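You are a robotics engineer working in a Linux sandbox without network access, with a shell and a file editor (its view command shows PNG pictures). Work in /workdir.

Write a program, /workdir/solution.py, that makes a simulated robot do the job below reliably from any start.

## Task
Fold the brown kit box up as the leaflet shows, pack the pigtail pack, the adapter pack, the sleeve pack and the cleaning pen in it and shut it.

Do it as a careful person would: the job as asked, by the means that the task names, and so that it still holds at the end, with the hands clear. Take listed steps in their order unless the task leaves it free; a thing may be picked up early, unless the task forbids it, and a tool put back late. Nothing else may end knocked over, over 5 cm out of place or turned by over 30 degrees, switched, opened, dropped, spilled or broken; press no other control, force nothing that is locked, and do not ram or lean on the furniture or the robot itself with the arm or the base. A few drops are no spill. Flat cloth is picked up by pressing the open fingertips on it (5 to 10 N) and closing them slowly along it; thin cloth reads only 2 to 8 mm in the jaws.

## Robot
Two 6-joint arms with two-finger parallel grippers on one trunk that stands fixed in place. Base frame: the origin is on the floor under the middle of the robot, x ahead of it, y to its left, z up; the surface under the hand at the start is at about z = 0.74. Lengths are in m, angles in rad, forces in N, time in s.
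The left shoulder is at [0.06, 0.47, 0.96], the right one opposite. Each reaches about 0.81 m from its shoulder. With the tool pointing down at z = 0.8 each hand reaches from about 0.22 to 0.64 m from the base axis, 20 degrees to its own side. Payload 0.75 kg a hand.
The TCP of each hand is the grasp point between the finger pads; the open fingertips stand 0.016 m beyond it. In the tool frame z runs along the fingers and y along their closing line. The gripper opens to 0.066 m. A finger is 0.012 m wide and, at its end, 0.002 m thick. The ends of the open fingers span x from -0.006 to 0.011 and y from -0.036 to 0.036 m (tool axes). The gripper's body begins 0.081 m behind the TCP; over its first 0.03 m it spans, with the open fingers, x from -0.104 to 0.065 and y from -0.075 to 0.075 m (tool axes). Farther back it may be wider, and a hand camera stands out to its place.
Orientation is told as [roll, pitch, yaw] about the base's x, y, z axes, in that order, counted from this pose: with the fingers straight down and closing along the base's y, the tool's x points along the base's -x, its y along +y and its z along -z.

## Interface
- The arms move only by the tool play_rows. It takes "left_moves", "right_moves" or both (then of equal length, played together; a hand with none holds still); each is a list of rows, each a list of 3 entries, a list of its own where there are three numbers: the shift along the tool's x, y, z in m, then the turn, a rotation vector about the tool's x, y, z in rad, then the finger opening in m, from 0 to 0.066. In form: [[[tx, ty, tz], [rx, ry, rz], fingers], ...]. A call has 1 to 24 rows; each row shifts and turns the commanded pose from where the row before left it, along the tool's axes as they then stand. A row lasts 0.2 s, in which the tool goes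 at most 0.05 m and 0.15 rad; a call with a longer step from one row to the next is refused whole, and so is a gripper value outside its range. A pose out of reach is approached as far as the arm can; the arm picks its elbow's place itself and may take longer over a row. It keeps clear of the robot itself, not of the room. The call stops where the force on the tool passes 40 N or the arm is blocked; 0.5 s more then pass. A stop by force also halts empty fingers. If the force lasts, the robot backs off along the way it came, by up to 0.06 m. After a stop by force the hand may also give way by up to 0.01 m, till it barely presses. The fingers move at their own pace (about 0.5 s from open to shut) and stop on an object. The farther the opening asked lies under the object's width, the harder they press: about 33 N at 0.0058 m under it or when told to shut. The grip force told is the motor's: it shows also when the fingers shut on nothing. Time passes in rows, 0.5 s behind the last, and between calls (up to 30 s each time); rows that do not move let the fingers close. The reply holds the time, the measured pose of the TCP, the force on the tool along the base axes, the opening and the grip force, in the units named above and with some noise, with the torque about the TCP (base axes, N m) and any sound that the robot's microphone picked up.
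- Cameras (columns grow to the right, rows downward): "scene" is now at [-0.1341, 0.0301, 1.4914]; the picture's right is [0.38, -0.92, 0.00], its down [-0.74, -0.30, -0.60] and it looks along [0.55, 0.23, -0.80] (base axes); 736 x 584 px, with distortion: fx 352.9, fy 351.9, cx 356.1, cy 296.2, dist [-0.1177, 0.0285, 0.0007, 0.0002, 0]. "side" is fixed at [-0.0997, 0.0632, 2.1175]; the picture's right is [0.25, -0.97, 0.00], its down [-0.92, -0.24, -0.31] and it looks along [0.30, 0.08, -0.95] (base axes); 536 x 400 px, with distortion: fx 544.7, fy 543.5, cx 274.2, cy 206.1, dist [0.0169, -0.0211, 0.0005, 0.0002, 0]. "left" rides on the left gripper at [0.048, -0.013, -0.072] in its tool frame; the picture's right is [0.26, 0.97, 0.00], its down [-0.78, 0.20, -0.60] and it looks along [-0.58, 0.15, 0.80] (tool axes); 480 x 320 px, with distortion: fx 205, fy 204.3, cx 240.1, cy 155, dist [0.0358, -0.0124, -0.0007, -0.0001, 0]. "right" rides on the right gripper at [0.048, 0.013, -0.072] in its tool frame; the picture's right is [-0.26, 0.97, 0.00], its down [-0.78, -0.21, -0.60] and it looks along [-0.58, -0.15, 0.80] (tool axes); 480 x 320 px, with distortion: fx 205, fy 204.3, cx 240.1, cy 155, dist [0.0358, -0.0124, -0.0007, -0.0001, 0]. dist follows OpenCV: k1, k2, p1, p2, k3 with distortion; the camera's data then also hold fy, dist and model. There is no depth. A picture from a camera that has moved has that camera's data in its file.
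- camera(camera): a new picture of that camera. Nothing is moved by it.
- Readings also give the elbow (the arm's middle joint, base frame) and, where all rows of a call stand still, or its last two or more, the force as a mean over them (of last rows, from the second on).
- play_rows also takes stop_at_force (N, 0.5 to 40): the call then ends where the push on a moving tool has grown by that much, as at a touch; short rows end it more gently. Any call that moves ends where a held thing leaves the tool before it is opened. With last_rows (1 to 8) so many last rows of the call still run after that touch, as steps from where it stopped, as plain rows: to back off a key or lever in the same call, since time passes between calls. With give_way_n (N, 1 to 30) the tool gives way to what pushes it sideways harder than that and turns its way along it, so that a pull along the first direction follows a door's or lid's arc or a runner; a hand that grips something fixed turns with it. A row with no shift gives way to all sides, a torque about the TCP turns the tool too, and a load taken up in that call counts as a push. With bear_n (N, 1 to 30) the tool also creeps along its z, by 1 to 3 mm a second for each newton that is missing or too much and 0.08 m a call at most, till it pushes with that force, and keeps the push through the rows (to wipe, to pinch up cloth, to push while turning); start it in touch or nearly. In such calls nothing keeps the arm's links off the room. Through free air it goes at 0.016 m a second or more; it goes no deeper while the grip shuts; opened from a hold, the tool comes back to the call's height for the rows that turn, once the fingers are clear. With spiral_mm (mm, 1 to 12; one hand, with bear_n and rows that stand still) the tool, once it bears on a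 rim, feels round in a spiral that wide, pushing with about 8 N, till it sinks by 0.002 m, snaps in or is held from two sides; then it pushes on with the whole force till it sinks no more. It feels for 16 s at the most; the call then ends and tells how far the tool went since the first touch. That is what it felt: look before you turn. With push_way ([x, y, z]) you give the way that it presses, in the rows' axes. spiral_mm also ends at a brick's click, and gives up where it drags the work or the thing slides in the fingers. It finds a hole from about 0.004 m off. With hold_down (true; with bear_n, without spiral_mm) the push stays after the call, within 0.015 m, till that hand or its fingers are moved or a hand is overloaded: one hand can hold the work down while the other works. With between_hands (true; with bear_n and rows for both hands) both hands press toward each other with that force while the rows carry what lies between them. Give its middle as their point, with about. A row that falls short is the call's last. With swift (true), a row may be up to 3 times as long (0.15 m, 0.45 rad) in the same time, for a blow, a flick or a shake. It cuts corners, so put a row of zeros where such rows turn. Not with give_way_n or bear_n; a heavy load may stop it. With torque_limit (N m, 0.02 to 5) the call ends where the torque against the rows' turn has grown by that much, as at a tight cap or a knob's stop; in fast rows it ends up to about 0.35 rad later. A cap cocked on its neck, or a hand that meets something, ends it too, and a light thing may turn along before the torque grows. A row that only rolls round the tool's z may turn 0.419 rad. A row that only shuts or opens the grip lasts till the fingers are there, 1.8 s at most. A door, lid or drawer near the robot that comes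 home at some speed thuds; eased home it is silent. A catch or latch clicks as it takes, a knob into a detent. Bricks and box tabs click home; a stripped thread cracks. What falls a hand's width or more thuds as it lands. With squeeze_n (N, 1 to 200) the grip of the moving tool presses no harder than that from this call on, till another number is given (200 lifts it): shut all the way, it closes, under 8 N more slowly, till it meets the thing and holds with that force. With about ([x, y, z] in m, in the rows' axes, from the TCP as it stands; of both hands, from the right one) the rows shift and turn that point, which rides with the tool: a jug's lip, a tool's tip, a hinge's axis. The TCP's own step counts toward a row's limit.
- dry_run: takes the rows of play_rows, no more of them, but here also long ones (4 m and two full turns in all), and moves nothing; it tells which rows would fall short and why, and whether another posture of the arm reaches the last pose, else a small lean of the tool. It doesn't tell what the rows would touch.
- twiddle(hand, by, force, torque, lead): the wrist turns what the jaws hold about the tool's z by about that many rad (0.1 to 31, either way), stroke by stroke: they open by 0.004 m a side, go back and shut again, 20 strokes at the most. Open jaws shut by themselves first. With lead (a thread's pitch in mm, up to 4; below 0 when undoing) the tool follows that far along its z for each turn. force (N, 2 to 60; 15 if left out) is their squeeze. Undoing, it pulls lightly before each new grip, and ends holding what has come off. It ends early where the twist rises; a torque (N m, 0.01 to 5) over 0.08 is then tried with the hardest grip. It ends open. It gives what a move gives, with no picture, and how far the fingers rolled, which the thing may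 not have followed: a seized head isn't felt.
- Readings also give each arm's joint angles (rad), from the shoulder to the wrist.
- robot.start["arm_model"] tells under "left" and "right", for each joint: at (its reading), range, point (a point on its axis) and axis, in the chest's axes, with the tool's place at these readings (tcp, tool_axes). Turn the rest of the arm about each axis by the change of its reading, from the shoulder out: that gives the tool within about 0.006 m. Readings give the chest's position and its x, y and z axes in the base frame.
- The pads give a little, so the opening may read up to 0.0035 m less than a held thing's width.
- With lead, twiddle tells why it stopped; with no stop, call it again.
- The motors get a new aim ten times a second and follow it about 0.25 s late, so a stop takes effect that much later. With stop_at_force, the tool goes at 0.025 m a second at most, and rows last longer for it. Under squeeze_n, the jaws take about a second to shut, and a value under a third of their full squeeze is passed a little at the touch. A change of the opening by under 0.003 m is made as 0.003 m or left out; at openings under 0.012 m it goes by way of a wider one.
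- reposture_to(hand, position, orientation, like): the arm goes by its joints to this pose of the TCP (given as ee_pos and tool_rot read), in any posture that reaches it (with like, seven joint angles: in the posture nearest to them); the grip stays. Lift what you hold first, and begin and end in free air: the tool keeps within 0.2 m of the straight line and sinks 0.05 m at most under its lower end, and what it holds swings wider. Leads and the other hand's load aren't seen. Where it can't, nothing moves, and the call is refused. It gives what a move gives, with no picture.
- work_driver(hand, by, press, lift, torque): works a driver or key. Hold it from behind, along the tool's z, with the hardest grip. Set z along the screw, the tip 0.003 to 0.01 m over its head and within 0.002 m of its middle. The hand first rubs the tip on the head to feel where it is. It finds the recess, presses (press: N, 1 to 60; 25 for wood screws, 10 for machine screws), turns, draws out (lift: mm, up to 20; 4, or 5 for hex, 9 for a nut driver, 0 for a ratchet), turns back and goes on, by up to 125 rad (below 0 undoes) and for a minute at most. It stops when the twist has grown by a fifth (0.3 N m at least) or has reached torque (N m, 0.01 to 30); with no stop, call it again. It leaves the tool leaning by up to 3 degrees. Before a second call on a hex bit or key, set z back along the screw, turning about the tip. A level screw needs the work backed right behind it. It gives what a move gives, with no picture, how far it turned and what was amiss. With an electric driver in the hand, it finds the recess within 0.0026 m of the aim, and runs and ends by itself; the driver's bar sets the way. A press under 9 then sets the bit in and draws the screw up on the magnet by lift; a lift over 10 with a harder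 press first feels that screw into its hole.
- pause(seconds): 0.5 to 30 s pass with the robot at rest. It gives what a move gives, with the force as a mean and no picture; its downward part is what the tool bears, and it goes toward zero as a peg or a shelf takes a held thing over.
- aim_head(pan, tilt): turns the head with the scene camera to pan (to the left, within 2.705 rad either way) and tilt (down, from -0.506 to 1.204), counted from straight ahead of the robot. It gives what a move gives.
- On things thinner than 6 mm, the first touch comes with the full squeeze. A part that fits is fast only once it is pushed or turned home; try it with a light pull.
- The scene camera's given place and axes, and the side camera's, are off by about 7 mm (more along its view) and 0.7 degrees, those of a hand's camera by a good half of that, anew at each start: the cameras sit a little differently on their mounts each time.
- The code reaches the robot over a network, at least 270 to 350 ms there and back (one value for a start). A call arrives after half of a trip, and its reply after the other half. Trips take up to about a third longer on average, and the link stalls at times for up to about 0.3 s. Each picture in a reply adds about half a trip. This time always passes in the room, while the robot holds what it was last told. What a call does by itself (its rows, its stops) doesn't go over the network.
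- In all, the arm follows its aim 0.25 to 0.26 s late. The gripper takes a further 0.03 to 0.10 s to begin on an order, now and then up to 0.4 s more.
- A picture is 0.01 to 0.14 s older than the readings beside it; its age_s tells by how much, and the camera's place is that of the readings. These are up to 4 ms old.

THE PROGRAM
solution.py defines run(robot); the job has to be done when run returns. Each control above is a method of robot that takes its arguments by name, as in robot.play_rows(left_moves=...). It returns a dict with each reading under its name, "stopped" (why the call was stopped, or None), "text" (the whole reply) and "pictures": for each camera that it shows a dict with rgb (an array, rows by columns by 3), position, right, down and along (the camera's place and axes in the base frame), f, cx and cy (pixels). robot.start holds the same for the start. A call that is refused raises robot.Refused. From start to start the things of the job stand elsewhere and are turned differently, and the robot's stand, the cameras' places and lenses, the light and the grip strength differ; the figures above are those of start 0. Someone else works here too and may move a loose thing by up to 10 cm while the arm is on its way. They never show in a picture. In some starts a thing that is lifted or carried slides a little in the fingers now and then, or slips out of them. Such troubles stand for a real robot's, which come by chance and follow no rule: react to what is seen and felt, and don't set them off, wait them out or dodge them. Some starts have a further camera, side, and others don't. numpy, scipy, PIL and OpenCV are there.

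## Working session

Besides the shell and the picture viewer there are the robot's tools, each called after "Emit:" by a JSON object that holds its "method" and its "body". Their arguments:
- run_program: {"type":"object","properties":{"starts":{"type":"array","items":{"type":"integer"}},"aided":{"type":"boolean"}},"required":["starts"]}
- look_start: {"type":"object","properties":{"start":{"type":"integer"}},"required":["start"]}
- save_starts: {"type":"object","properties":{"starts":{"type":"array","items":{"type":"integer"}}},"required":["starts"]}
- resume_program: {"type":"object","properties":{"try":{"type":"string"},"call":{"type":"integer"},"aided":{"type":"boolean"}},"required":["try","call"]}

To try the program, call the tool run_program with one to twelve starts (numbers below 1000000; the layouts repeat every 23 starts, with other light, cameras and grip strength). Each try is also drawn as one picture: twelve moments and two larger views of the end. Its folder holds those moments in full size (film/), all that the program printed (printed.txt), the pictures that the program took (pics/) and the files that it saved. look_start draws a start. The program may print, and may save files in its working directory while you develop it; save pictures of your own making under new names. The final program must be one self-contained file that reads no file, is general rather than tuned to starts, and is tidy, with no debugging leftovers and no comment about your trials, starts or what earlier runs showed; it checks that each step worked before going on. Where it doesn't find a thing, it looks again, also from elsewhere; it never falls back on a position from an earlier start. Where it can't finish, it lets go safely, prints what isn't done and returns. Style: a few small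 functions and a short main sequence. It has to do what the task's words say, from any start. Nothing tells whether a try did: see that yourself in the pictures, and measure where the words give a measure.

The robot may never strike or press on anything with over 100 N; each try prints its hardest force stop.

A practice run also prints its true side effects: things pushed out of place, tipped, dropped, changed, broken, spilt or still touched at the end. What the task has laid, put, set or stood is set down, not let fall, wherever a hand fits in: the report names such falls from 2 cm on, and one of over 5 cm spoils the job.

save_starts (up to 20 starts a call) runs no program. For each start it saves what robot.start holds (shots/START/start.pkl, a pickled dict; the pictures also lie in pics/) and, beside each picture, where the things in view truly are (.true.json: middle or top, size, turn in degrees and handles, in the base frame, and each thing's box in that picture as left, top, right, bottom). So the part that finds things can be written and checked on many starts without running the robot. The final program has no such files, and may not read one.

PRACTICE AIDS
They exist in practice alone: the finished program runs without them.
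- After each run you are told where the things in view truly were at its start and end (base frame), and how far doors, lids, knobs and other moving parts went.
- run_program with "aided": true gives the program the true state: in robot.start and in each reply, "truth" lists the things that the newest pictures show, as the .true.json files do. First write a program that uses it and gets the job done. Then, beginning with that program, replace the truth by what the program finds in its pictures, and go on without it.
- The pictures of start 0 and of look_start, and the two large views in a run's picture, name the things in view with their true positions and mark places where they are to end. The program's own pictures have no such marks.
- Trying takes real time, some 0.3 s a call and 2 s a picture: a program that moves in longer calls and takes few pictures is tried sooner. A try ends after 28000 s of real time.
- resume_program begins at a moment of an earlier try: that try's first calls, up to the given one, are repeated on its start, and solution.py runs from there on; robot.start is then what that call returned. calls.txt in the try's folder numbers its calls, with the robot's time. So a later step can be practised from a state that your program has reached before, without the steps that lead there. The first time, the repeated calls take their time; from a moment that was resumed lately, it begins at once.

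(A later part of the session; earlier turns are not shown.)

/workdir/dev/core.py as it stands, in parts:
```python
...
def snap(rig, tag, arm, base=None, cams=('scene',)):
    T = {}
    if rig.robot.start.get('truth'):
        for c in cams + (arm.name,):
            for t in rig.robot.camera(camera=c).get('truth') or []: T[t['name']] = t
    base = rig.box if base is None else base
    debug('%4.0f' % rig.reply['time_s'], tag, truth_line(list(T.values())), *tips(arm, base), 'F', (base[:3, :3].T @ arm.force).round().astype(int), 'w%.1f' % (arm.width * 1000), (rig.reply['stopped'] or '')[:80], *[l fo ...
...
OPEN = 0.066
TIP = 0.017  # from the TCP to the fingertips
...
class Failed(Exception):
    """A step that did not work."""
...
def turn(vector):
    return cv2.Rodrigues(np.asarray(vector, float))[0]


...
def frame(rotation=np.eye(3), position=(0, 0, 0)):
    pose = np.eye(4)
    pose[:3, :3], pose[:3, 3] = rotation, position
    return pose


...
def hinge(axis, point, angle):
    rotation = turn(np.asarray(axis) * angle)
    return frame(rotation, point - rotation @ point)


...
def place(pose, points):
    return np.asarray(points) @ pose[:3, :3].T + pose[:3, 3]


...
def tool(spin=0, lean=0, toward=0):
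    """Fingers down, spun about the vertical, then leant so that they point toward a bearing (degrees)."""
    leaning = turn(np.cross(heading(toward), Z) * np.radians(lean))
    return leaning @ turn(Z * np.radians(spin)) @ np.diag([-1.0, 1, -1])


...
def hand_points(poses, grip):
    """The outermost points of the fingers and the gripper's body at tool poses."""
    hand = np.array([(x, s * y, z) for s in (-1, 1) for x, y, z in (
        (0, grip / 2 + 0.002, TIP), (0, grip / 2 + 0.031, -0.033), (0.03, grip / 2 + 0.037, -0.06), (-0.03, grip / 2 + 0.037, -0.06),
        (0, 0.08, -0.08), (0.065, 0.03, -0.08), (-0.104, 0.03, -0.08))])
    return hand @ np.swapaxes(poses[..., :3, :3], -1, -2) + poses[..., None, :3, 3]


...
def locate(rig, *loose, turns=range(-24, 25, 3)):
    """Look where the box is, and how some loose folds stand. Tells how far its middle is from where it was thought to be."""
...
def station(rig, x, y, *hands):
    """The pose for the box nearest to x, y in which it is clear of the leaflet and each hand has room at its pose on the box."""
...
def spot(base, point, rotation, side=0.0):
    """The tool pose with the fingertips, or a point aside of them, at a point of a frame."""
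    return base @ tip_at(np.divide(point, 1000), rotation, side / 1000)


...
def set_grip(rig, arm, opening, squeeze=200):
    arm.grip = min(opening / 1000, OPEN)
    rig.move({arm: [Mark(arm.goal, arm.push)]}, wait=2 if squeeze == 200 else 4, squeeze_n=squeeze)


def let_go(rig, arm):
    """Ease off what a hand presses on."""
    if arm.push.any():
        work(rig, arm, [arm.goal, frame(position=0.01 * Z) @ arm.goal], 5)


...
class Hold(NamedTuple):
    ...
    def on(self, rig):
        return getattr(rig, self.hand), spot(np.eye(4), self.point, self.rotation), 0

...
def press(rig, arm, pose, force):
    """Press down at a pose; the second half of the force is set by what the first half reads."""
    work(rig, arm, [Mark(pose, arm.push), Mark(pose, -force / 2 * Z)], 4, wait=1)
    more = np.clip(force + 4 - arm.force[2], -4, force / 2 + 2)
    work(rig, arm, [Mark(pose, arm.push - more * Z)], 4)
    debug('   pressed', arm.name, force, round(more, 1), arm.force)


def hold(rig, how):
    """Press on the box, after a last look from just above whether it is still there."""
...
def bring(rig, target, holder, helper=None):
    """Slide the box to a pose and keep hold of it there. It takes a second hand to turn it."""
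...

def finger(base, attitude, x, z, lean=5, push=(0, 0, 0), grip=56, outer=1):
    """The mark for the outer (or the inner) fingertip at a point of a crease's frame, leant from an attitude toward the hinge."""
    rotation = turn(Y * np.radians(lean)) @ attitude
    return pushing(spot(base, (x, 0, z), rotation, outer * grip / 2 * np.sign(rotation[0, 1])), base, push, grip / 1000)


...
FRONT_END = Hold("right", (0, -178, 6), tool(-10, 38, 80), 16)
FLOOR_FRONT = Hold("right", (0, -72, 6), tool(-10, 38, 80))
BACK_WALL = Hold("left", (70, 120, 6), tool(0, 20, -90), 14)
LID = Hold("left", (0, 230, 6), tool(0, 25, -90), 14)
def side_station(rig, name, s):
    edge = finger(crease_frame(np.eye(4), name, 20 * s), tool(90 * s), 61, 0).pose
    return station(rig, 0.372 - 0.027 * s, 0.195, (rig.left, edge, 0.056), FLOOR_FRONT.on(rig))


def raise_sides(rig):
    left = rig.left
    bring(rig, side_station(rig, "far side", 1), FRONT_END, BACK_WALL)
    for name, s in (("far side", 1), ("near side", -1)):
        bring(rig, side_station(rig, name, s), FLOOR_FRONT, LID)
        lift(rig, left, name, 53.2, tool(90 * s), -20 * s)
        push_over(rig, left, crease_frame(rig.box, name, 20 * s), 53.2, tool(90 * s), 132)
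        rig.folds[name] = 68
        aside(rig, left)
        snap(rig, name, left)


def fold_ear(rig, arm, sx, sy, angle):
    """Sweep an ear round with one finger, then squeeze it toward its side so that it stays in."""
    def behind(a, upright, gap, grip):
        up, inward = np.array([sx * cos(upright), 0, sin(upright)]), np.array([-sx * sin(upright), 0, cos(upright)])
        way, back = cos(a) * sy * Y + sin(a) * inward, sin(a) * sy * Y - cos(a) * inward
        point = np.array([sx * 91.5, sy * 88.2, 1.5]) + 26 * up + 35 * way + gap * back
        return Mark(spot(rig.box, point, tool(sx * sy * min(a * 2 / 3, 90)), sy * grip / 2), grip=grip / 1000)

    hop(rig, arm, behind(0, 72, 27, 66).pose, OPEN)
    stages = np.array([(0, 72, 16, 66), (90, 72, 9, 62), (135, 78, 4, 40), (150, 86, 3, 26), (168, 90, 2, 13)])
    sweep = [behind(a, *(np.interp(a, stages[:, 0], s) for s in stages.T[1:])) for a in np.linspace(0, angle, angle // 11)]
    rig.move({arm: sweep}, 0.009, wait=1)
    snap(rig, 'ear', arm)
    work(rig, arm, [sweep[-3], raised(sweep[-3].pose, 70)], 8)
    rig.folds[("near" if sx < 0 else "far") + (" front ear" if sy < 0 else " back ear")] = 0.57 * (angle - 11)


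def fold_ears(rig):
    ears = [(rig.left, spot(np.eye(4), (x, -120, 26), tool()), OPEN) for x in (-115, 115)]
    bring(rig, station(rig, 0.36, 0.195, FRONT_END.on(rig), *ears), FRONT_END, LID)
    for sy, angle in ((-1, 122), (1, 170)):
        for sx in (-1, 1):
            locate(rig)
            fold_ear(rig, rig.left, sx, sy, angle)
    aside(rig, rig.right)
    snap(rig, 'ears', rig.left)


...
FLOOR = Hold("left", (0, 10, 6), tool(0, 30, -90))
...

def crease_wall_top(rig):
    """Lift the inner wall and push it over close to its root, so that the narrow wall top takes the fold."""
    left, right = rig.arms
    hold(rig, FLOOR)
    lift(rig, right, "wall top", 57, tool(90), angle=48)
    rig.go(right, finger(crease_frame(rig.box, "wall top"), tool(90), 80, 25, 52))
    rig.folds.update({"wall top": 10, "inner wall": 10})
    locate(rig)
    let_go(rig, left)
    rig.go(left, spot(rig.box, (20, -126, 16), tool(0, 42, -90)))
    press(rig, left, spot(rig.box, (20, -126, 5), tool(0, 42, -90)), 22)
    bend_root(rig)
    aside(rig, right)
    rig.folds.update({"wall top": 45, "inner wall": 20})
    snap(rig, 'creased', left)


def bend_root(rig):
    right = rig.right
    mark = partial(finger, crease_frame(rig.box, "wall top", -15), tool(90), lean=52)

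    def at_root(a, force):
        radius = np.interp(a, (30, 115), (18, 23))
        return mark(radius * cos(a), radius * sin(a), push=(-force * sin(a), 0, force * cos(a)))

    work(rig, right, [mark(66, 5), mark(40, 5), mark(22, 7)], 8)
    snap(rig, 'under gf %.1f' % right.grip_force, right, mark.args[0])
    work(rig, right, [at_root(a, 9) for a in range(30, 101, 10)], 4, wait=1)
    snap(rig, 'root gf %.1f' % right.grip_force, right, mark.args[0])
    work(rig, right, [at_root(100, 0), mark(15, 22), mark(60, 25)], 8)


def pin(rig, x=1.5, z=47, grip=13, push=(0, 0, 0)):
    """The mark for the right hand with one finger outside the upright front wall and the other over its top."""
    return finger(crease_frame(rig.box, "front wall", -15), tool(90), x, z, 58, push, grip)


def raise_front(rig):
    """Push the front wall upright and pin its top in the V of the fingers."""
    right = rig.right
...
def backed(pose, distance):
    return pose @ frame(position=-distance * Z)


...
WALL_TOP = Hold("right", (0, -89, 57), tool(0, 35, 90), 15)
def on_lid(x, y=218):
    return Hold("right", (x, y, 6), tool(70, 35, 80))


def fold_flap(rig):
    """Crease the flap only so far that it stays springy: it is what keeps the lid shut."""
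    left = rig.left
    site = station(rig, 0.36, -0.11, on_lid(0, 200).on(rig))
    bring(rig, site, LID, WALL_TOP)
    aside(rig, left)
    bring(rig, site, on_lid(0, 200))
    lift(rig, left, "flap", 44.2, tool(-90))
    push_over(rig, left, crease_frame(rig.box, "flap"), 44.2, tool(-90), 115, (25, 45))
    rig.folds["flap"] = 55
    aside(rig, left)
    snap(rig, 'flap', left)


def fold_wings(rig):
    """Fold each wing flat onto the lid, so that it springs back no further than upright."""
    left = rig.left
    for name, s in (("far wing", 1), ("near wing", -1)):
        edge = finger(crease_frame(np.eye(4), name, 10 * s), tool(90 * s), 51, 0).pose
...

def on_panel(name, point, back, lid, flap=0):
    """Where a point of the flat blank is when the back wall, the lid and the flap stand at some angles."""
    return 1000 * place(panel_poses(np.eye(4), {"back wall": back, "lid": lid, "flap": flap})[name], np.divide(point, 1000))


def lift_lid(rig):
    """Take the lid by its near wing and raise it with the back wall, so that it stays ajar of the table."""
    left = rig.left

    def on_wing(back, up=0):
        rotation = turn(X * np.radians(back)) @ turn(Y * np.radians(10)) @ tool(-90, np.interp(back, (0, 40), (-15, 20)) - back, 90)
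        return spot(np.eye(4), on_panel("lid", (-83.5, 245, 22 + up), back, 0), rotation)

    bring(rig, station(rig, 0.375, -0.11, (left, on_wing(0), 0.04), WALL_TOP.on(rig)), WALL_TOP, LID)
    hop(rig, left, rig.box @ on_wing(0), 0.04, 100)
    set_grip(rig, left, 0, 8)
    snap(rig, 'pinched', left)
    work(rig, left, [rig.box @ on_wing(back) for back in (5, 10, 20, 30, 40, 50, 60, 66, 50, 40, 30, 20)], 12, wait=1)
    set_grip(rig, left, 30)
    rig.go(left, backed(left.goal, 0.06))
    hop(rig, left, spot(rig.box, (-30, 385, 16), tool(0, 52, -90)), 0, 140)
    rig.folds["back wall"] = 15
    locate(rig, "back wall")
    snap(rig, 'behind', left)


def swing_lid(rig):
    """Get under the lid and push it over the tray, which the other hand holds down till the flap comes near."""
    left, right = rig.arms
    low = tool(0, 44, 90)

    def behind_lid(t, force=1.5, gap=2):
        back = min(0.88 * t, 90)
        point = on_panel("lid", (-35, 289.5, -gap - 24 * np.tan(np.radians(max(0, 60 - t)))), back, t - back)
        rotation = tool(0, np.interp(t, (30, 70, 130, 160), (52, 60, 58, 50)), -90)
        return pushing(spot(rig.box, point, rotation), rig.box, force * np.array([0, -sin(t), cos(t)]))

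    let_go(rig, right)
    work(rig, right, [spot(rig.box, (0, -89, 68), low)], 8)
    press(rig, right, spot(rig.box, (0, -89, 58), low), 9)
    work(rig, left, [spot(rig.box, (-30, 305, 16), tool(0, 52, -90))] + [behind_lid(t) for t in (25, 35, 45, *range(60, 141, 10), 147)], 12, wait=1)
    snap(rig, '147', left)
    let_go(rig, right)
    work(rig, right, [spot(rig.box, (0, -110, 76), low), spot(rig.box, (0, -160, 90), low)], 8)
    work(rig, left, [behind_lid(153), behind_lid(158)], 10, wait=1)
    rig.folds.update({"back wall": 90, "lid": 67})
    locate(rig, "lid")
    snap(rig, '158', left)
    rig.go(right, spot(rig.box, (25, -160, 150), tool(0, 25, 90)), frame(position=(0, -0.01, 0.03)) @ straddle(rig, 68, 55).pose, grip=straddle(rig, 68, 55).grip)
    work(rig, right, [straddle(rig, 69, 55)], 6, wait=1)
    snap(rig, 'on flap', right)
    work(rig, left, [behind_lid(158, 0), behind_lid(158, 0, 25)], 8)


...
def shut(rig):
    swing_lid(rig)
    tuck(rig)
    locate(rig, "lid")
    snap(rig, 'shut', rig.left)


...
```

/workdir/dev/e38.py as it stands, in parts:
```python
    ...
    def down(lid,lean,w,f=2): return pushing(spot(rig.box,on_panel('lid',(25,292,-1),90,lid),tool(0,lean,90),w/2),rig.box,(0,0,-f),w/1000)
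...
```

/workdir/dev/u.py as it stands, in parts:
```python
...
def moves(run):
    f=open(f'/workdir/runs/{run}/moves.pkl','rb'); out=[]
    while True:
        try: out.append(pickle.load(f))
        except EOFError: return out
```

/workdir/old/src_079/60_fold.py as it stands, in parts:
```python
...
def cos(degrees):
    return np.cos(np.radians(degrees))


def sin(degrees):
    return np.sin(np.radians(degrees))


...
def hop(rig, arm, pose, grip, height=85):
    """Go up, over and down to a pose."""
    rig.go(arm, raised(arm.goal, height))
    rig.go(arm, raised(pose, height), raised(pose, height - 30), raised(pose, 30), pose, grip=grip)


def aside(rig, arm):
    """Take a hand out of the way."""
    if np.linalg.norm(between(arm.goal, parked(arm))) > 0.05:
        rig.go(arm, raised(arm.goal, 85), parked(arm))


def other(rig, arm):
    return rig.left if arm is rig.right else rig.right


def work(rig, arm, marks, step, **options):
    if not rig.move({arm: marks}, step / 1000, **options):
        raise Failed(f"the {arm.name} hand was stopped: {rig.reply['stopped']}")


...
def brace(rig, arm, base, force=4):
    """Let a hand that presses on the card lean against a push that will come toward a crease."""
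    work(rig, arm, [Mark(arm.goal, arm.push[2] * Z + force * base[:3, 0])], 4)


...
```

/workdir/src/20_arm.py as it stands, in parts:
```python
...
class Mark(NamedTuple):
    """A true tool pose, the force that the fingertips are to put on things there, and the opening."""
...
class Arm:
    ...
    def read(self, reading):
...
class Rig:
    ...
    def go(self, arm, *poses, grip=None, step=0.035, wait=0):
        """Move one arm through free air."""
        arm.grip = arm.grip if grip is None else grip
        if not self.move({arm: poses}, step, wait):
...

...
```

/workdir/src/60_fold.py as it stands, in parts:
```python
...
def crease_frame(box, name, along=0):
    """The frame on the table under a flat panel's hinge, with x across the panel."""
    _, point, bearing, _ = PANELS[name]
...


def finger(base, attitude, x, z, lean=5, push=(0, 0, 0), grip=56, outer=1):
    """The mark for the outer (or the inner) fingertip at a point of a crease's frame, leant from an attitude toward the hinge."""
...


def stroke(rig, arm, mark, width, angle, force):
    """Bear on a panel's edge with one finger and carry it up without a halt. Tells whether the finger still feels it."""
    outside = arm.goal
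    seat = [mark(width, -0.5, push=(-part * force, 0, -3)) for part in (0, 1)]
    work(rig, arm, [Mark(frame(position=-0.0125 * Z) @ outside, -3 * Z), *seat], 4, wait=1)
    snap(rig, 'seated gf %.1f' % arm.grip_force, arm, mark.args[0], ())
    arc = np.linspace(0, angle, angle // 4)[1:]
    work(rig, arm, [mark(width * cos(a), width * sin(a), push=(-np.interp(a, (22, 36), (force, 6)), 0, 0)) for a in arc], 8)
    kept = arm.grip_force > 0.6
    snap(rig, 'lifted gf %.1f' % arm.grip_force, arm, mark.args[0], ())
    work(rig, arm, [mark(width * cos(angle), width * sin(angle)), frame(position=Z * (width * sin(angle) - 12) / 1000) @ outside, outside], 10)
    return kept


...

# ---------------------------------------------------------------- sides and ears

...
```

```bash
cd /workdir; dev/l 098_start36; python3 dev/moves.py 098_start36 165 190; cat dev/moves.py; cat dev/sheet.py
```

```text
## 098_start36
===== survey
===== clear_table
items {'cle': array([ 0.374, -0.032,  0.085]), 'ada': array([ 0.41 , -0.165,  0.254]), 'pig': array([ 0.483,  0.067, -0.693]), 'sle': array([ 0.27 , -0.153, -1.212])
blocking [(np.float64(-0.084), 'pigtail pack'), (np.float64(-0.051), 'cleaning pen')] [('pigtail pack', array([ 0.515, -0.135])), ('cleaning pen', array([ 0.335, -0.
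  79 drawn [0.249 0.192 -2] [ 214 -165   22] F [ 5 12  1] w0.0 
items {'cle': array([ 0.374, -0.032,  0.085]), 'ada': array([ 0.41 , -0.165,  0.254]), 'pig': array([ 0.461,  0.017, -0.713]), 'sle': array([ 0.27 , -0.153, -1.212])
blocking [(np.float64(-0.083), 'pigtail pack'), (np.float64(-0.051), 'cleaning pen')] [('pigtail pack', array([ 0.515, -0.135])), ('cleaning pen', array([ 0.335, -0.
 101 drawn [0.249 0.192 -2] [ 207 -223   19] F [ 7 11  1] w0.0 
items {'cle': array([ 0.376, -0.043, -0.085]), 'ada': array([ 0.41 , -0.165,  0.234]), 'pig': array([ 0.45 , -0.039, -0.713]), 'sle': array([ 0.27 , -0.153, -1.212])
blocking [(np.float64(-0.063), 'pigtail pack'), (np.float64(-0.04), 'cleaning pen')] [('pigtail pack', array([ 0.515, -0.135])), ('cleaning pen', array([ 0.335, -0.1
 120 at item [0.249 0.192 -2] [  0 -31   7] [ 0 34  7] F [-1 -2  2] w65.9 
 125 gripped [0.249 0.192 -2] [  0 -22   7] [ 0 25  7] F [ -1 -11   5] w46.8 
 131 put [0.249 0.192 -2] [ 263 -331    8] [ 295 -297    8] F [3 1 2] w46.8 
items {'cle': array([ 0.368, -0.043, -0.105]), 'ada': array([ 0.411, -0.165,  0.254]), 'pig': array([ 0.512, -0.129, -0.773]), 'sle': array([ 0.27 , -0.153, -1.212])
blocking [(np.float64(-0.041), 'cleaning pen')] [('cleaning pen', array([ 0.335, -0.165]))]
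 151 at item [0.249 0.192 -2] [  0 -17   8] [ 0 21  8] F [-1 -1  3] w37.8 
 155 gripped [0.249 0.192 -2] [ 0 -7  7] [ 0 11  7] F [0 2 4] w17.5 
 161 put [0.249 0.192 -2] [ 128 -300    8] [ 127 -282    8] F [1 1 4] w17.5 
items {'cle': array([ 0.366, -0.1  ,  0.035]), 'ada': array([ 0.41 , -0.165,  0.254]), 'pig': array([ 0.512, -0.129, -0.773]), 'sle': array([ 0.27 , -0.153, -1.212])
===== raise_sides
   STOP 182.3 None right hand out of reach, approached as far as the arm can: row 3 (row 3: the arm would meet the robot's body; short by 0.004 m and 0.0 rad)
FAILED the right hand was stopped: None ides
    bring(rig, side_station(rig, "far side", 1), FRONT_END, BACK_WALL)
    ~~~~~^^^^^^^^^^^^^^^^^^^^^^^^^^^^^^^^^^^^^^^^^^^^^^^^^^^^^^^^^^^^^
  File "solution.py", line 1038, in bring
    hold(rig, holder)
    ~~~~^^^^^^^^^^^^^
  File "solution.py", line 1009, in hold
    return press(rig, arm, spot(rig.box, how.point, rig.box[:3, :3].T @ arm.goal[:3, :3]), how.force)
  File "solution.py", line 999, in press
    work(rig, arm, [Mark(pose, arm.push - more * Z)], 4)
    ~~~~^^^^^^^^^^^^^^^^^^^^^^^^^^^^^^^^^^^^^^^^^^^^^^^^
  File "solution.py", line 943, in work
    raise Failed(f"the {arm.name} hand was stopped: {rig.reply['stopped']}")
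<run_path>.Failed: the right hand was stopped: None
166.3 {'right_moves': 5} ["right joints allow a turn about the tool's z of: [2.094, -3.84]"]
   q [ 0.882  0.541  1.511 -0.002  1.063  0.884] aim [ 0.885  0.536  1.518 -0.005  1.066  0.887] F [ 0.4 -0.6 -5.2] p [ 0.367 -0.104  0.847] cmd [ 0.365 -0.101  0.861]
169.4 {'right_moves': 11} ["right joints allow a turn about the tool's z of: [2.967, -2.967]"]
   q [ 0.519 -0.444  1.959  0.003  1.604 -0.002] aim [ 0.514 -0.449  1.956 -0.006  1.614 -0.008] F [ 0.   0.3 -3.8] p [ 0.26  -0.356  1.078] cmd [ 0.259 -0.36   1.079]
172.1 {'right_moves': 1} ["right joints allow a turn about the tool's z of: [2.967, -2.967]"]
   q [ 0.519 -0.445  1.958  0.003  1.605 -0.002] aim [ 0.514 -0.449  1.956 -0.006  1.614 -0.008] F [ 0.   1.2 -4. ] p [ 0.26  -0.357  1.078] cmd [ 0.259 -0.36   1.079]
175.6 {'right_moves': 13} ["right joints allow a turn about the tool's z of: [1.745, -4.189]"]
   q [ 1.222  0.686  1.261 -0.008  1.173  1.222] aim [ 1.219  0.687  1.262 -0.005  1.171  1.221] F [ -4.4 -10.9   0.2] p [0.243 0.016 0.843] cmd [0.239 0.019 0.843]
177.4 {'right_moves': 5} ["right joints allow a turn about the tool's z of: [1.745, -4.189]"]
   q [ 1.221  0.795  1.285 -0.012  1.037  1.222] aim [ 1.219  0.791  1.302 -0.005  1.027  1.22 ] F [0.2 3.1 3.4] p [0.245 0.019 0.779] cmd [0.238 0.015 0.774]
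180.8 {'right_moves': 8} ["right joints allow a turn about the tool's z of: [0.698, -0.698]"]
   q [ 1.221  0.832  1.297 -0.01   1.007  1.22 ] aim [ 1.219  0.817  1.303 -0.005  0.999  1.221] F [-2.1 -6.6  5.7] p [0.243 0.014 0.757] cmd [0.238 0.009 0.75 ]
182.3 {'right_moves': 4} ["right hand out of reach, approached as far as the arm can: row 3 (row 3: the arm would meet the robot's body; short by 0.004 m and 0.0 rad)", "right joints allow a turn about the tool's z of: [0.698, 0.0]"]
   q [ 1.22   0.834  1.293 -0.009  1.011  1.219] aim [ 1.219  0.817  1.303 -0.005  0.999  1.221] F [-1.8 -4.5 10.9] p [0.243 0.014 0.757] cmd [0.237 0.    0.738]
185.9 {'right_moves': 14} ["right joints allow a turn about the tool's z of: [1.745, -4.189]"]
   q [ 1.214  0.724  1.267 -0.012  1.111  1.22 ] aim [ 1.22   0.745  1.28  -0.009  1.114  1.219] F [ 0.3  1.  -4.5] p [0.249 0.02  0.821] cmd [0.24  0.021 0.824]
189.8 {'right_moves': 15} ["right joints allow a turn about the tool's z of: [2.967, -2.967]"]
   q [ 0.493 -0.447  1.972  0.009  1.597 -0.025] aim [ 0.514 -0.449  1.956 -0.006  1.614 -0.008] F [ 0.  -0.4 -4.5] p [ 0.261 -0.361  1.075] cmd [ 0.259 -0.36   1.079]
import pickle,glob,sys,numpy as np
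np.set_printoptions(suppress=True,precision=3,linewidth=200)
f=open(glob.glob('/workdir/runs/%s*'%sys.argv[1])[0]+'/moves.pkl','rb'); M=[]
try:
    while 1: M.append(pickle.load(f))
except EOFError: pass
for m in M:
    if float(sys.argv[2])<=m['t']<=float(sys.argv[3]):
        print(m['t'],m['n'],[l for l in m['text'].split('\n') if not l.startswith(('time_s','left_','right_','chest','head'))])
        for n in m['n']:
            a=m['arms'][n[:-6]]; print('   q',a['q'],'aim',a['aim'],'F',a['force'],'p',a['pose'][:3,3],'cmd',a['command'][:3,3])
import sys,glob,cv2
from u import grid
run=glob.glob('/workdir/runs/%s*'%sys.argv[1])[0]
ims=[]
for a in sys.argv[3:]:
    n,*crop=a.split(':')
    f=glob.glob(f'{run}/pics/{n}*.png') or glob.glob(f'{run}/film/{n}*.png'); im=cv2.imread(f[0])
    if crop:
        x,y,w,h=map(int,crop[0].split(',')); im=cv2.resize(im[y:y+h,x:x+w],(480,int(480*h/w)),interpolation=cv2.INTER_CUBIC)
    ims.append(im)
cv2.imwrite('/workdir/dev/a.png',grid(ims,int(sys.argv[2])))
```

```bash
cd /workdir; python3 dev/moves.py 098_start29 340 356 | cut -c1-220; ls runs/098_start29/pics | wc -l; grep -n "35[0-9]\.[0-9] s" runs/098_start29/calls.txt | head; ls runs/098_start29/pics | sed -n 1,200p | tr '\n' ' '
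```

```text
341.6 {'left_moves': 8} ["left joints allow a turn about the tool's z of: [5.061, -0.873]"]
   q [ 1.076  0.407  1.826 -0.039  0.85   2.146] aim [ 1.074  0.408  1.832 -0.039  0.844  2.148] F [ 0.4 -0.1 -5.1] p [0.267 0.119 0.829] cmd [0.266 0.098 0.836]
343.3 {'left_moves': 1} ["left joints allow a turn about the tool's z of: [5.061, -0.873]"]
   q [ 1.078  0.379  1.817 -0.04   0.889  2.145] aim [ 1.074  0.378  1.82  -0.039  0.886  2.149] F [ 0.4 -0.1 -5. ] p [0.266 0.119 0.843] cmd [0.266 0.099 0.851]
346.1 {'left_moves': 10} ["left joints allow a turn about the tool's z of: [3.665, -2.269]"]
   q [ 0.755  0.898  0.868 -0.033  1.321  0.707] aim [ 0.756  0.894  0.884 -0.039  1.307  0.699] F [-10.1   9.5  -0.6] p [0.485 0.099 0.844] cmd [0.486 0.081 0.84 ]
347.9 {'left_moves': 5} ["left joints allow a turn about the tool's z of: [3.665, -2.269]"]
   q [ 0.743  0.972  0.916 -0.043  1.166  0.686] aim [ 0.756  0.986  0.937 -0.039  1.162  0.699] F [ 6.1 -3.7  7.9] p [0.495 0.101 0.789] cmd [0.483 0.083 0.768]
353.3 {'left_moves': 23} ["left joints allow a turn about the tool's z of: [2.269, -3.665]"]
   q [ 0.799  0.781  1.228 -0.022  1.053 -0.697] aim [ 0.77   0.804  1.238 -0.04   1.043 -0.706] F [ 3.5 -8.8  6.3] p [0.44  0.104 0.806] cmd [0.453 0.101 0.802]
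242
201:201 353.3 s play_rows
202:202 353.6 s camera
203:203 354.0 s camera
204:204 356.5 s play_rows
205:205 356.8 s camera
206:206 358.3 s play_rows
000_left.json 000_left.png 000_right.json 000_right.png 000_scene.json 000_scene.png 000_side.json 000_side.png 003_scene.json 003_scene.png 004_scene.json 004_scene.png 006_left.json 006_left.png 009_left.json 009_left.png 011_left.json 011_left.png 014_left.json 014_left.png 016_left.json 016_left.png 019_left.json 019_left.png 023_right.json 023_right.png 026_right.json 026_right.png 028_right.json 028_right.png 031_right.json 031_right.png 033_right.json 033_right.png 036_right.json 036_right.png 038_scene.json 038_scene.png 040_scene.json 040_scene.png 041_scene.json 041_scene.png 044_scene.json 044_scene.png 049_right.json 049_right.png 052_scene.json 052_scene.png 053_right.json 053_right.png 055_scene.json 055_scene.png 056_right.json 056_right.png 060_scene.json 060_scene.png 061_right.json 061_right.png 066_scene.json 066_scene.png 071_right.json 071_right.png 073_scene.json 073_scene.png 074_right.json 074_right.png 076_scene.json 076_scene.png 077_right.json 077_right.png 080_scene.json 080_scene.png 081_right.json 081_right.png 086_scene.json 086_scene.png 091_scene.json 091_scene.png 098_scene.json 098_scene.png 105_scene.json 105_scene.png 107_scene.json 107_scene.png 111_scene.json 111_scene.png 118_scene.json 118_scene.png 120_scene.json 120_scene.png 125_scene.json 125_scene.png 129_scene.json 129_scene.png 131_scene.json 131_scene.png 133_scene.json 133_scene.png 138_left.json 138_left.png 141_left.json 141_left.png 143_scene.json 143_scene.png 148_left.json 148_left.png 150_left.json 150_left.png 153_scene.json 153_scene.png 154_left.json 154_left.png 157_scene.json 157_scene.png 158_left.json 158_left.png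 161_scene.json 161_scene.png 162_left.json 162_left.png 164_scene.json 164_scene.png 168_scene.json 168_scene.png 174_scene.json 174_scene.png 176_scene.json 176_scene.png 181_left.json 181_left.png 183_left.json 183_left.png 186_scene.json 186_scene.png 187_left.json 187_left.png 190_scene.json 190_scene.png 191_left.json 191_left.png 194_scene.json 194_scene.png 195_left.json 195_left.png 200_scene.json 200_scene.png 204_scene.json 204_scene.png 208_scene.json 208_scene.png 209_scene.json 209_scene.png 214_scene.json 214_scene.png 215_left.json 215_left.png 217_scene.json 217_scene.png 222_scene.json 222_scene.png 223_left.json 223_left.png 225_scene.json 225_scene.png 231_scene.json 231_scene.png 232_left.json 232_left.png 234_scene.json 234_scene.png 240_scene.json 240_scene.png 241_left.json 241_left.png 245_scene.json 245_scene.png 246_left.json 246_left.png 250_scene.json 250_scene.png 254_scene.json 254_scene.png 259_right.json 259_right.png 261_right.json 261_right.png 263_scene.json 263_scene.png 264_right.json 264_right.png 266_scene.json 266_scene.png 272_scene.json 272_scene.png 273_right.json 273_right.png 275_scene.json 275_scene.png 276_right.json 276_right.png 
```

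```bash
cd /workdir/dev; ls ../runs/098_start29/pics | grep -E "^(19|20)" | tr '\n' ' '; python3 sheet.py 098_start29 3 200:180,120,300,260 204:180,120,300,260 208:180,120,300,260; python3 ../dev/moves.py 098_start23 305 322 | cut -c1-220
```

```text
190_scene.json 190_scene.png 191_left.json 191_left.png 194_scene.json 194_scene.png 195_left.json 195_left.png 200_scene.json 200_scene.png 204_scene.json 204_scene.png 208_scene.json 208_scene.png 209_scene.json 209_scene.png 305.1 {'left_moves': 23} ["left joints allow a turn about the tool's z of: [5.585, -0.524]"]
   q [0.996 0.477 1.87  0.011 0.827 2.487] aim [0.996 0.472 1.868 0.017 0.84  2.492] F [ 3.1 -5.6 -4.2] p [0.275 0.125 0.789] cmd [0.275 0.135 0.797]
308.6 {'left_moves': 8} ["left joints allow a turn about the tool's z of: [5.236, -0.698]"]
   q [1.014 0.411 1.828 0.003 0.938 2.235] aim [1.012 0.41  1.822 0.017 0.948 2.224] F [ 1.9 -0.4 -5.2] p [0.272 0.118 0.825] cmd [0.273 0.122 0.836]
310.5 {'left_moves': 1} ["left joints allow a turn about the tool's z of: [5.236, -0.698]"]
   q [1.014 0.383 1.812 0.003 0.982 2.235] aim [1.012 0.381 1.81  0.017 0.989 2.224] F [ 0.6 -0.2 -4.9] p [0.272 0.118 0.841] cmd [0.272 0.122 0.851]
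313.4 {'left_moves': 10} ["left joints allow a turn about the tool's z of: [3.84, -2.269]"]
   q [0.685 0.882 0.897 0.013 1.403 0.77 ] aim [0.687 0.883 0.896 0.016 1.401 0.766] F [-10.6   8.7   0.2] p [0.489 0.106 0.843] cmd [0.489 0.116 0.842]
315.3 {'left_moves': 5} ["left joints allow a turn about the tool's z of: [3.84, -2.269]"]
   q [0.684 0.976 0.946 0.012 1.255 0.766] aim [0.687 0.976 0.949 0.016 1.257 0.766] F [ 0.8 -0.5  3. ] p [0.491 0.106 0.775] cmd [0.486 0.118 0.771]
320.7 {'left_moves': 23} ["left joints allow a turn about the tool's z of: [2.269, -3.665]"]
   q [ 0.708  0.797  1.241  0.013  1.144 -0.63 ] aim [ 0.703  0.794  1.248  0.015  1.139 -0.637] F [ 9.7 -9.7 -2.6] p [0.452 0.122 0.792] cmd [0.454 0.134 0.803]
```

View /workdir/dev/a.png

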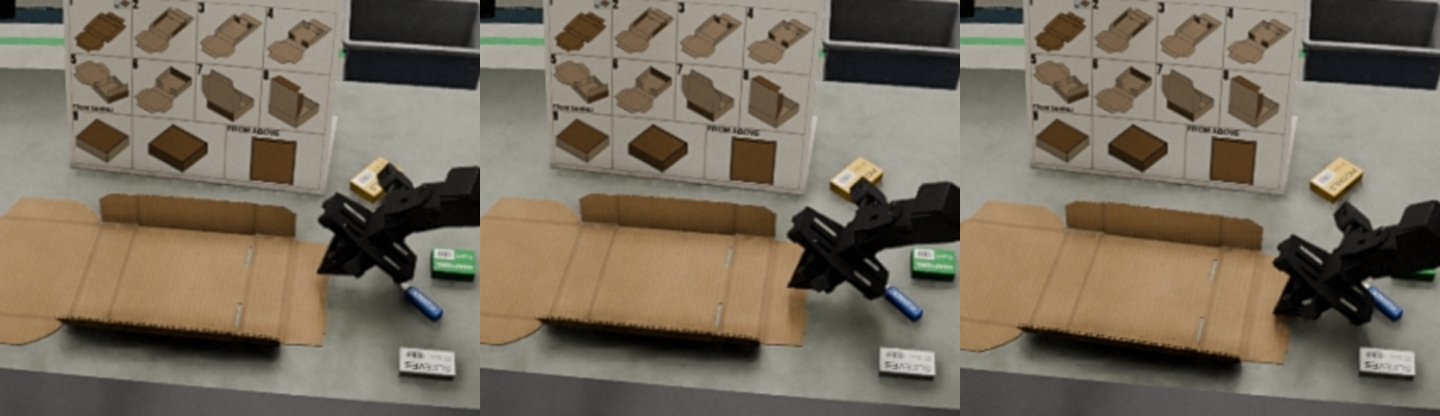

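```bash
cd /workdir/dev; python3 sheet.py 098_start29 3 214:180,60,360,320 222:180,60,360,320 223 
```

```text
(no output)
```

View /workdir/dev/a.png

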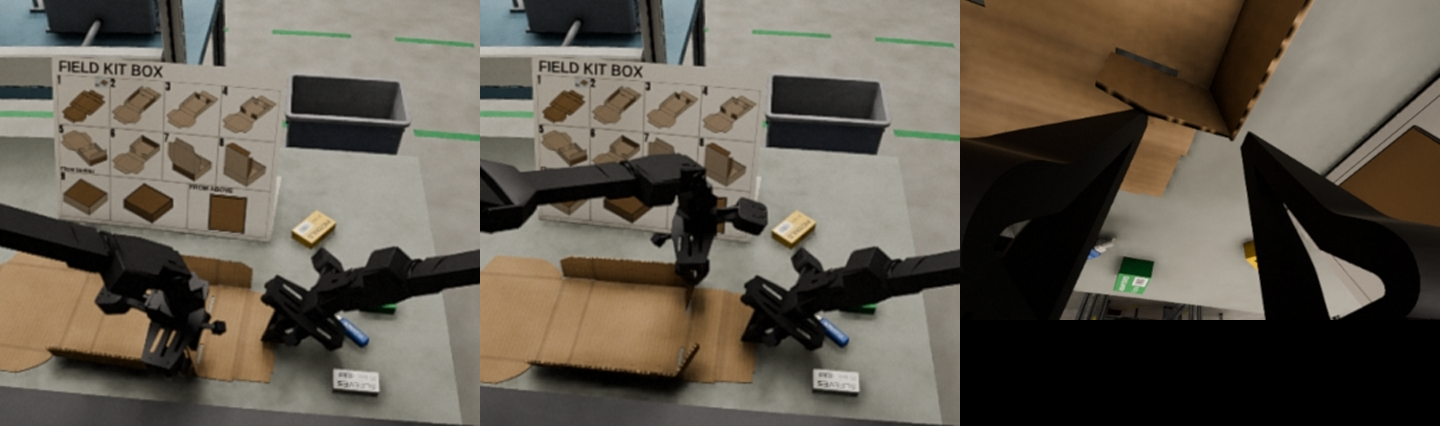

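```bash
cd /workdir; cp -r src old/src_098; python3 - <<'E'
import re
def sub(f,a,b):
    s=open(f).read(); assert s.count(a)==1,(f,a,s.count(a)); open(f,'w').write(s.replace(a,b))
f='src/60_fold.py'
s=open(f).read()
a=s.index('def stroke('); b=s.index('# ---------------------------------------------------------------- sides and ears')
s=s[:a]+'''def stroke(rig, arm, base, attitude, lean, width, angle, force):
    """Bear on a panel's edge with one finger and carry it up without a halt. Tells whether the finger still feels it."""
    mark, outside = partial(finger, base, attitude, lean=lean), arm.goal
    seat = [mark(width, -0.5, push=(-part * force, 0, -3)) for part in (0, 1)]
    work(rig, arm, [Mark(frame(position=-0.0125 * Z) @ outside, -3 * Z), *seat], 4, wait=1)
    shift = np.clip(1000 * (place(arm.pose, Z * TIP) - place(arm.goal, Z * TIP)) @ base[:3, 0] + 1.5, -10, 0)
    snap(rig, 'seated gf %.1f shift %.1f' % (arm.grip_force, shift), arm, base, ())
    arc = np.linspace(0, angle, angle // 4)[1:]
    work(rig, arm, [mark(width * cos(a) + shift, width * sin(a), push=(-np.interp(a, (22, 36), (force, 6)), 0, 0)) for a in arc], 8)
    kept = arm.grip_force > 0.6
    snap(rig, 'lifted gf %.1f' % arm.grip_force, arm, base, ())
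    work(rig, arm, [mark(width * cos(angle) + shift, width * sin(angle)), frame(position=Z * (width * sin(angle) - 12) / 1000) @ outside, outside], 10)
    return kept


def lift(rig, arm, name, width, attitude, along=0, angle=44, lean=5, clear=9):
    """Lift a panel's edge so that its crease sets a little; the other hand holds the box down."""
    brace(rig, other(rig, arm), crease_frame(rig.box, name))
    for force in (9.2, 11, 12, 12, 14, 14):
        locate(rig)
        base = crease_frame(rig.box, name, along)
        hop(rig, arm, finger(base, attitude, width + clear, 12, lean).pose, 0.056)
        if stroke(rig, arm, base, attitude, lean, width, angle, force):
            return snap(rig, 'set', arm, base)
    raise Failed(f"the {name} could not be lifted")


def push_over(rig, arm, base, width, attitude, angle, leans=(8, 8)):
    """Get a finger under a lifted panel and push it round its hinge. Tells whether the finger felt it beyond upright."""
    mark = partial(finger, base, attitude)

    def under(a, force=3):
        radius = width - min(0.3 * a, 11)
        x, z = radius * cos(a) + 1.5 * sin(a), 1.5 + radius * sin(a) - 1.5 * cos(a)
        push = -force * sin(a) - np.interp(a, (30, 60), (6, 0)) * (force > 0), 0, force * cos(a) * (a > 10)
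        return mark(x, max(z, 3), np.interp(a, (0, angle), leans), push)

    arc = [under(a) for a in np.linspace(0, angle, angle // 8)]
    work(rig, arm, [mark(width + 10, 3, leans[0]), mark(width, 2, leans[0], (0, 0, -2))] + arc[:14], 8, wait=1)
    felt = arm.grip_force > 0.35
    snap(rig, 'upright gf %.1f' % arm.grip_force, arm, base, ())
    if felt and arc[14:]:
        work(rig, arm, arc[14:] + [under(angle, 9)] * (angle > 160), 8, wait=1)
    snap(rig, 'folded gf %.1f' % arm.grip_force, arm, base)
    start = angle if felt else 110
    work(rig, arm, [under(a, 0) for a in np.linspace(start, 0.5 * angle, 6)] + [mark(width * cos(0.5 * angle) + 22, width - 8, leans[0])], 12)
    return felt


def fold(rig, name, width, attitude, along, push):
    """Lift a flat panel with the left hand and push it over, till the finger has felt it go."""
    for _ in range(3):
        lift(rig, rig.left, name, width, attitude, along)
        if push(crease_frame(rig.box, name)):
            return aside(rig, rig.left)
    raise Failed(f"the {name} could not be folded")


'''+s[b:]
open(f,'w').write(s)
E
grep -n "push_over\|lift(" src/*.py
```

```text
src/60_fold.py:32:def lift(rig, arm, name, width, attitude, along=0, angle=44, lean=5, clear=9):
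src/60_fold.py:44:def push_over(rig, arm, base, width, attitude, angle, leans=(8, 8)):
src/60_fold.py:69:        lift(rig, rig.left, name, width, attitude, along)
src/60_fold.py:93:        lift(rig, left, name, 53.2, tool(90 * s), -20 * s)
src/60_fold.py:94:        push_over(rig, left, crease_frame(rig.box, name, 20 * s), 53.2, tool(90 * s), 132)
src/65_front.py:13:    lift(rig, right, "wall top", 57, tool(90), angle=48)
src/65_front.py:49:    lift(rig, right, "front wall", 56, tool(90), -15, lean=30, clear=36)
src/75_close.py:19:    lift(rig, left, "flap", 44.2, tool(-90))
src/75_close.py:20:    push_over(rig, left, crease_frame(rig.box, "flap"), 44.2, tool(-90), 115, (25, 45))
src/75_close.py:32:        lift(rig, left, name, 43.2, tool(90 * s), 10 * s)
src/75_close.py:33:        push_over(rig, left, crease_frame(rig.box, name, 22 * s), 43.2, tool(90 * s, 30, -90 * s), 178)
```

```bash
cd /workdir; cat > dev/ed.py <<'E'
def sub(f,a,b):
    f='/workdir/src/'+f; s=open(f).read(); assert s.count(a)==1,(f,a,s.count(a)); open(f,'w').write(s.replace(a,b))
def cut(f,a,b,new):
    f='/workdir/src/'+f; s=open(f).read(); i=s.index(a); j=s.index(b,i) if b else len(s); open(f,'w').write(s[:i]+new+s[j:])
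E
cd dev; python3 - <<'E'
from ed import *
cut('60_fold.py','def fold(rig','# ----','''def fold(rig, name, width, spin, angle, along=(0, 0), roll=0, leans=(8, 8)):
    """Lift a flat panel with the left hand at one place along its crease, and push it over at another."""
    for _ in range(3):
        lift(rig, rig.left, name, width, tool(spin), along[0])
        if push_over(rig, rig.left, crease_frame(rig.box, name, along[1]), width, tool(spin, roll, -spin), angle, leans):
            rig.folds[name] = sprung_back(angle)
            aside(rig, rig.left)
            return snap(rig, name, rig.left)
    raise Failed(f"the {name} could not be folded")


''')
sub('60_fold.py','def push_over(rig, arm, base, width, attitude, angle, leans=(8, 8)):','def push_over(rig, arm, base, width, attitude, angle, leans):')
sub('60_fold.py','def finger(','''def sprung_back(angle):
    """The angle that a crease keeps after it was bent to an angle."""
    return 0.57 * (angle - 11)


def finger(''')
cut('60_fold.py','def raise_sides','def fold_ear(','''def raise_sides(rig):
    bring(rig, side_station(rig, "far side", 1), FRONT_END, BACK_WALL)
    for name, s in (("far side", 1), ("near side", -1)):
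        bring(rig, side_station(rig, name, s), FLOOR_FRONT, LID)
        fold(rig, name, 53.2, 90 * s, 132, (-20 * s, 20 * s))


''')
sub('60_fold.py','= 0.57 * (angle - 11)\n\n\ndef fold_ears','= sprung_back(angle)\n\n\ndef fold_ears')
sub('60_fold.py','behind(0, 72, 27, 66)','behind(0, 72, 33, 66)')
sub('60_fold.py','(x, -120, 26), tool()), OPEN) for x in (-115, 115)]','(x, -90, 20), tool()), OPEN) for x in (-125, 125)]')
cut('75_close.py','def fold_flap','def on_panel','''def fold_flap(rig):
    """Crease the flap only so far that it stays springy: it is what keeps the lid shut."""
    site = station(rig, 0.36, -0.11, on_lid(0, 200).on(rig))
    bring(rig, site, LID, WALL_TOP)
    aside(rig, rig.left)
    bring(rig, site, on_lid(0, 200))
    fold(rig, "flap", 44.2, -90, 115, leans=(25, 45))


def fold_wings(rig):
    """Fold each wing flat onto the lid, so that it springs back no further than upright."""
    for name, s in (("far wing", 1), ("near wing", -1)):
        edge = finger(crease_frame(np.eye(4), name, 10 * s), tool(90 * s), 51, 0).pose
        bring(rig, station(rig, 0.374 - 0.014 * s, -0.11, (rig.left, edge, 0.056), on_lid(-35 * s).on(rig)), on_lid(-35 * s))
        fold(rig, name, 43.2, 90 * s, 178, (10 * s, 22 * s), 30)


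''')
cut('65_front.py','def crease_wall_top','def pin(','''def crease_wall_top(rig):
    """Lift the inner wall and push it over close to its root, so that the narrow wall top takes the fold."""
    left, right = rig.arms
    for _ in range(3):
        hold(rig, FLOOR)
        lift(rig, right, "wall top", 57, tool(90), angle=48)
        rig.go(right, finger(crease_frame(rig.box, "wall top"), tool(90), 80, 25, 52))
        rig.folds.update({"wall top": 10, "inner wall": 10})
        locate(rig)
        let_go(rig, left)
        rig.go(left, spot(rig.box, (20, -126, 16), tool(0, 42, -90)))
        press(rig, left, spot(rig.box, (20, -126, 5), tool(0, 42, -90)), 22)
        bent = bend_root(rig)
        aside(rig, right)
        snap(rig, 'creased', left)
        if bent:
            return rig.folds.update({"wall top": 45, "inner wall": 20})
    raise Failed("the wall top could not be creased")


def bend_root(rig):
    """Reach under the lifted inner wall and push its root over. Tells whether the finger felt it."""
    right = rig.right
    mark = partial(finger, crease_frame(rig.box, "wall top", -15), tool(90), lean=52)

    def at_root(a, force):
        radius = np.interp(a, (30, 115), (18, 23))
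        return mark(radius * cos(a), radius * sin(a), push=(-force * sin(a), 0, force * cos(a)))

    work(rig, right, [mark(66, 4), mark(40, 4), mark(22, 7)], 8)
    snap(rig, 'under gf %.1f' % right.grip_force, right, mark.args[0])
    work(rig, right, [at_root(a, 9) for a in range(30, 101, 10)], 4, wait=1)
    felt = right.grip_force > 0.35
    snap(rig, 'root gf %.1f' % right.grip_force, right, mark.args[0])
    work(rig, right, [at_root(100, 0), mark(15, 22), mark(60, 25)], 8)
    return felt


''')
cut('75_close.py','def lift_lid','def swing_lid','''def on_wing(back):
    """The tool's pose on the box for holding the near wing when the back wall stands at an angle."""
    rotation = turn(X * np.radians(back)) @ turn(Y * np.radians(10)) @ tool(-90, np.interp(back, (0, 40), (-15, 20)) - back, 90)
    return spot(np.eye(4), on_panel("lid", (-83.5, 245, 22), back, 0), rotation)


def lift_lid(rig):
    """Take the lid by its near wing and raise it with the back wall, so that it stays ajar of the table."""
    left = rig.left
    for _ in range(3):
        bring(rig, station(rig, 0.375, -0.11, (left, on_wing(0), 0.04), WALL_TOP.on(rig)), WALL_TOP, LID)
        hop(rig, left, rig.box @ on_wing(0), 0.04, 100)
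        set_grip(rig, left, 0, 8)
        snap(rig, 'pinched', left)
        if left.width > 0.001:
            work(rig, left, [rig.box @ on_wing(back) for back in (5, 10, 20, 30, 40, 50, 60, 66, 50, 40, 30, 20)], 12, wait=1)
            rig.folds["back wall"] = 15
        set_grip(rig, left, 30)
        rig.go(left, backed(left.goal, 0.06))
        hop(rig, left, spot(rig.box, (-30, 385, 16), tool(0, 52, -90)), 0, 140)
        locate(rig, "back wall")
        snap(rig, 'behind', left)
        if rig.folds["back wall"] > 7:
            return
    raise Failed("the lid could not be raised")


''')
E
cd ..; ./mk.py; python3 - <<'E'
import sys; sys.path.insert(0,'/workdir/dev')
import pickle,glob,numpy as np
from core import *
f=open('/workdir/runs/098_start36/moves.pkl','rb'); M=[]
try:
    while 1: M.append(pickle.load(f))
except EOFError: pass
for m in M:
    if 177<m['t']<183:
        a=m['arms']['right']; print(m['t'], hand_points(a['command'],0).round(3).tolist()); print(hand_points(a['pose'],0)[:,0].min())
E
```

```text
177.4 [[0.238, 0.013, 0.757], [0.237, -0.016, 0.807], [0.207, -0.023, 0.834], [0.267, -0.023, 0.834], [0.237, -0.066, 0.854], [0.172, -0.016, 0.854], [0.341, -0.016, 0.855], [0.238, 0.017, 0.757], [0.237, 0.046, 0.808], [0.207, 0.051, 0.835], [0.267, 0.051, 0.835], [0.237, 0.094, 0.855], [0.172, 0.044, 0.854], [0.341, 0.044, 0.856]]
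0.17943753406748947
180.8 [[0.238, 0.006, 0.733], [0.238, -0.022, 0.784], [0.208, -0.027, 0.811], [0.268, -0.027, 0.811], [0.238, -0.07, 0.831], [0.173, -0.02, 0.831], [0.342, -0.02, 0.83], [0.238, 0.01, 0.733], [0.238, 0.04, 0.783], [0.208, 0.047, 0.81], [0.268, 0.047, 0.81], [0.238, 0.09, 0.829], [0.173, 0.04, 0.83], [0.342, 0.04, 0.83]]
0.178206676802186
182.3 [[0.237, -0.003, 0.721], [0.237, -0.029, 0.772], [0.208, -0.034, 0.8], [0.268, -0.034, 0.799], [0.238, -0.076, 0.821], [0.173, -0.026, 0.82], [0.342, -0.026, 0.817], [0.237, 0.001, 0.72], [0.237, 0.033, 0.769], [0.208, 0.04, 0.796], [0.268, 0.04, 0.795], [0.238, 0.084, 0.814], [0.173, 0.034, 0.817], [0.342, 0.034, 0.815]]
0.1783588051389252
```

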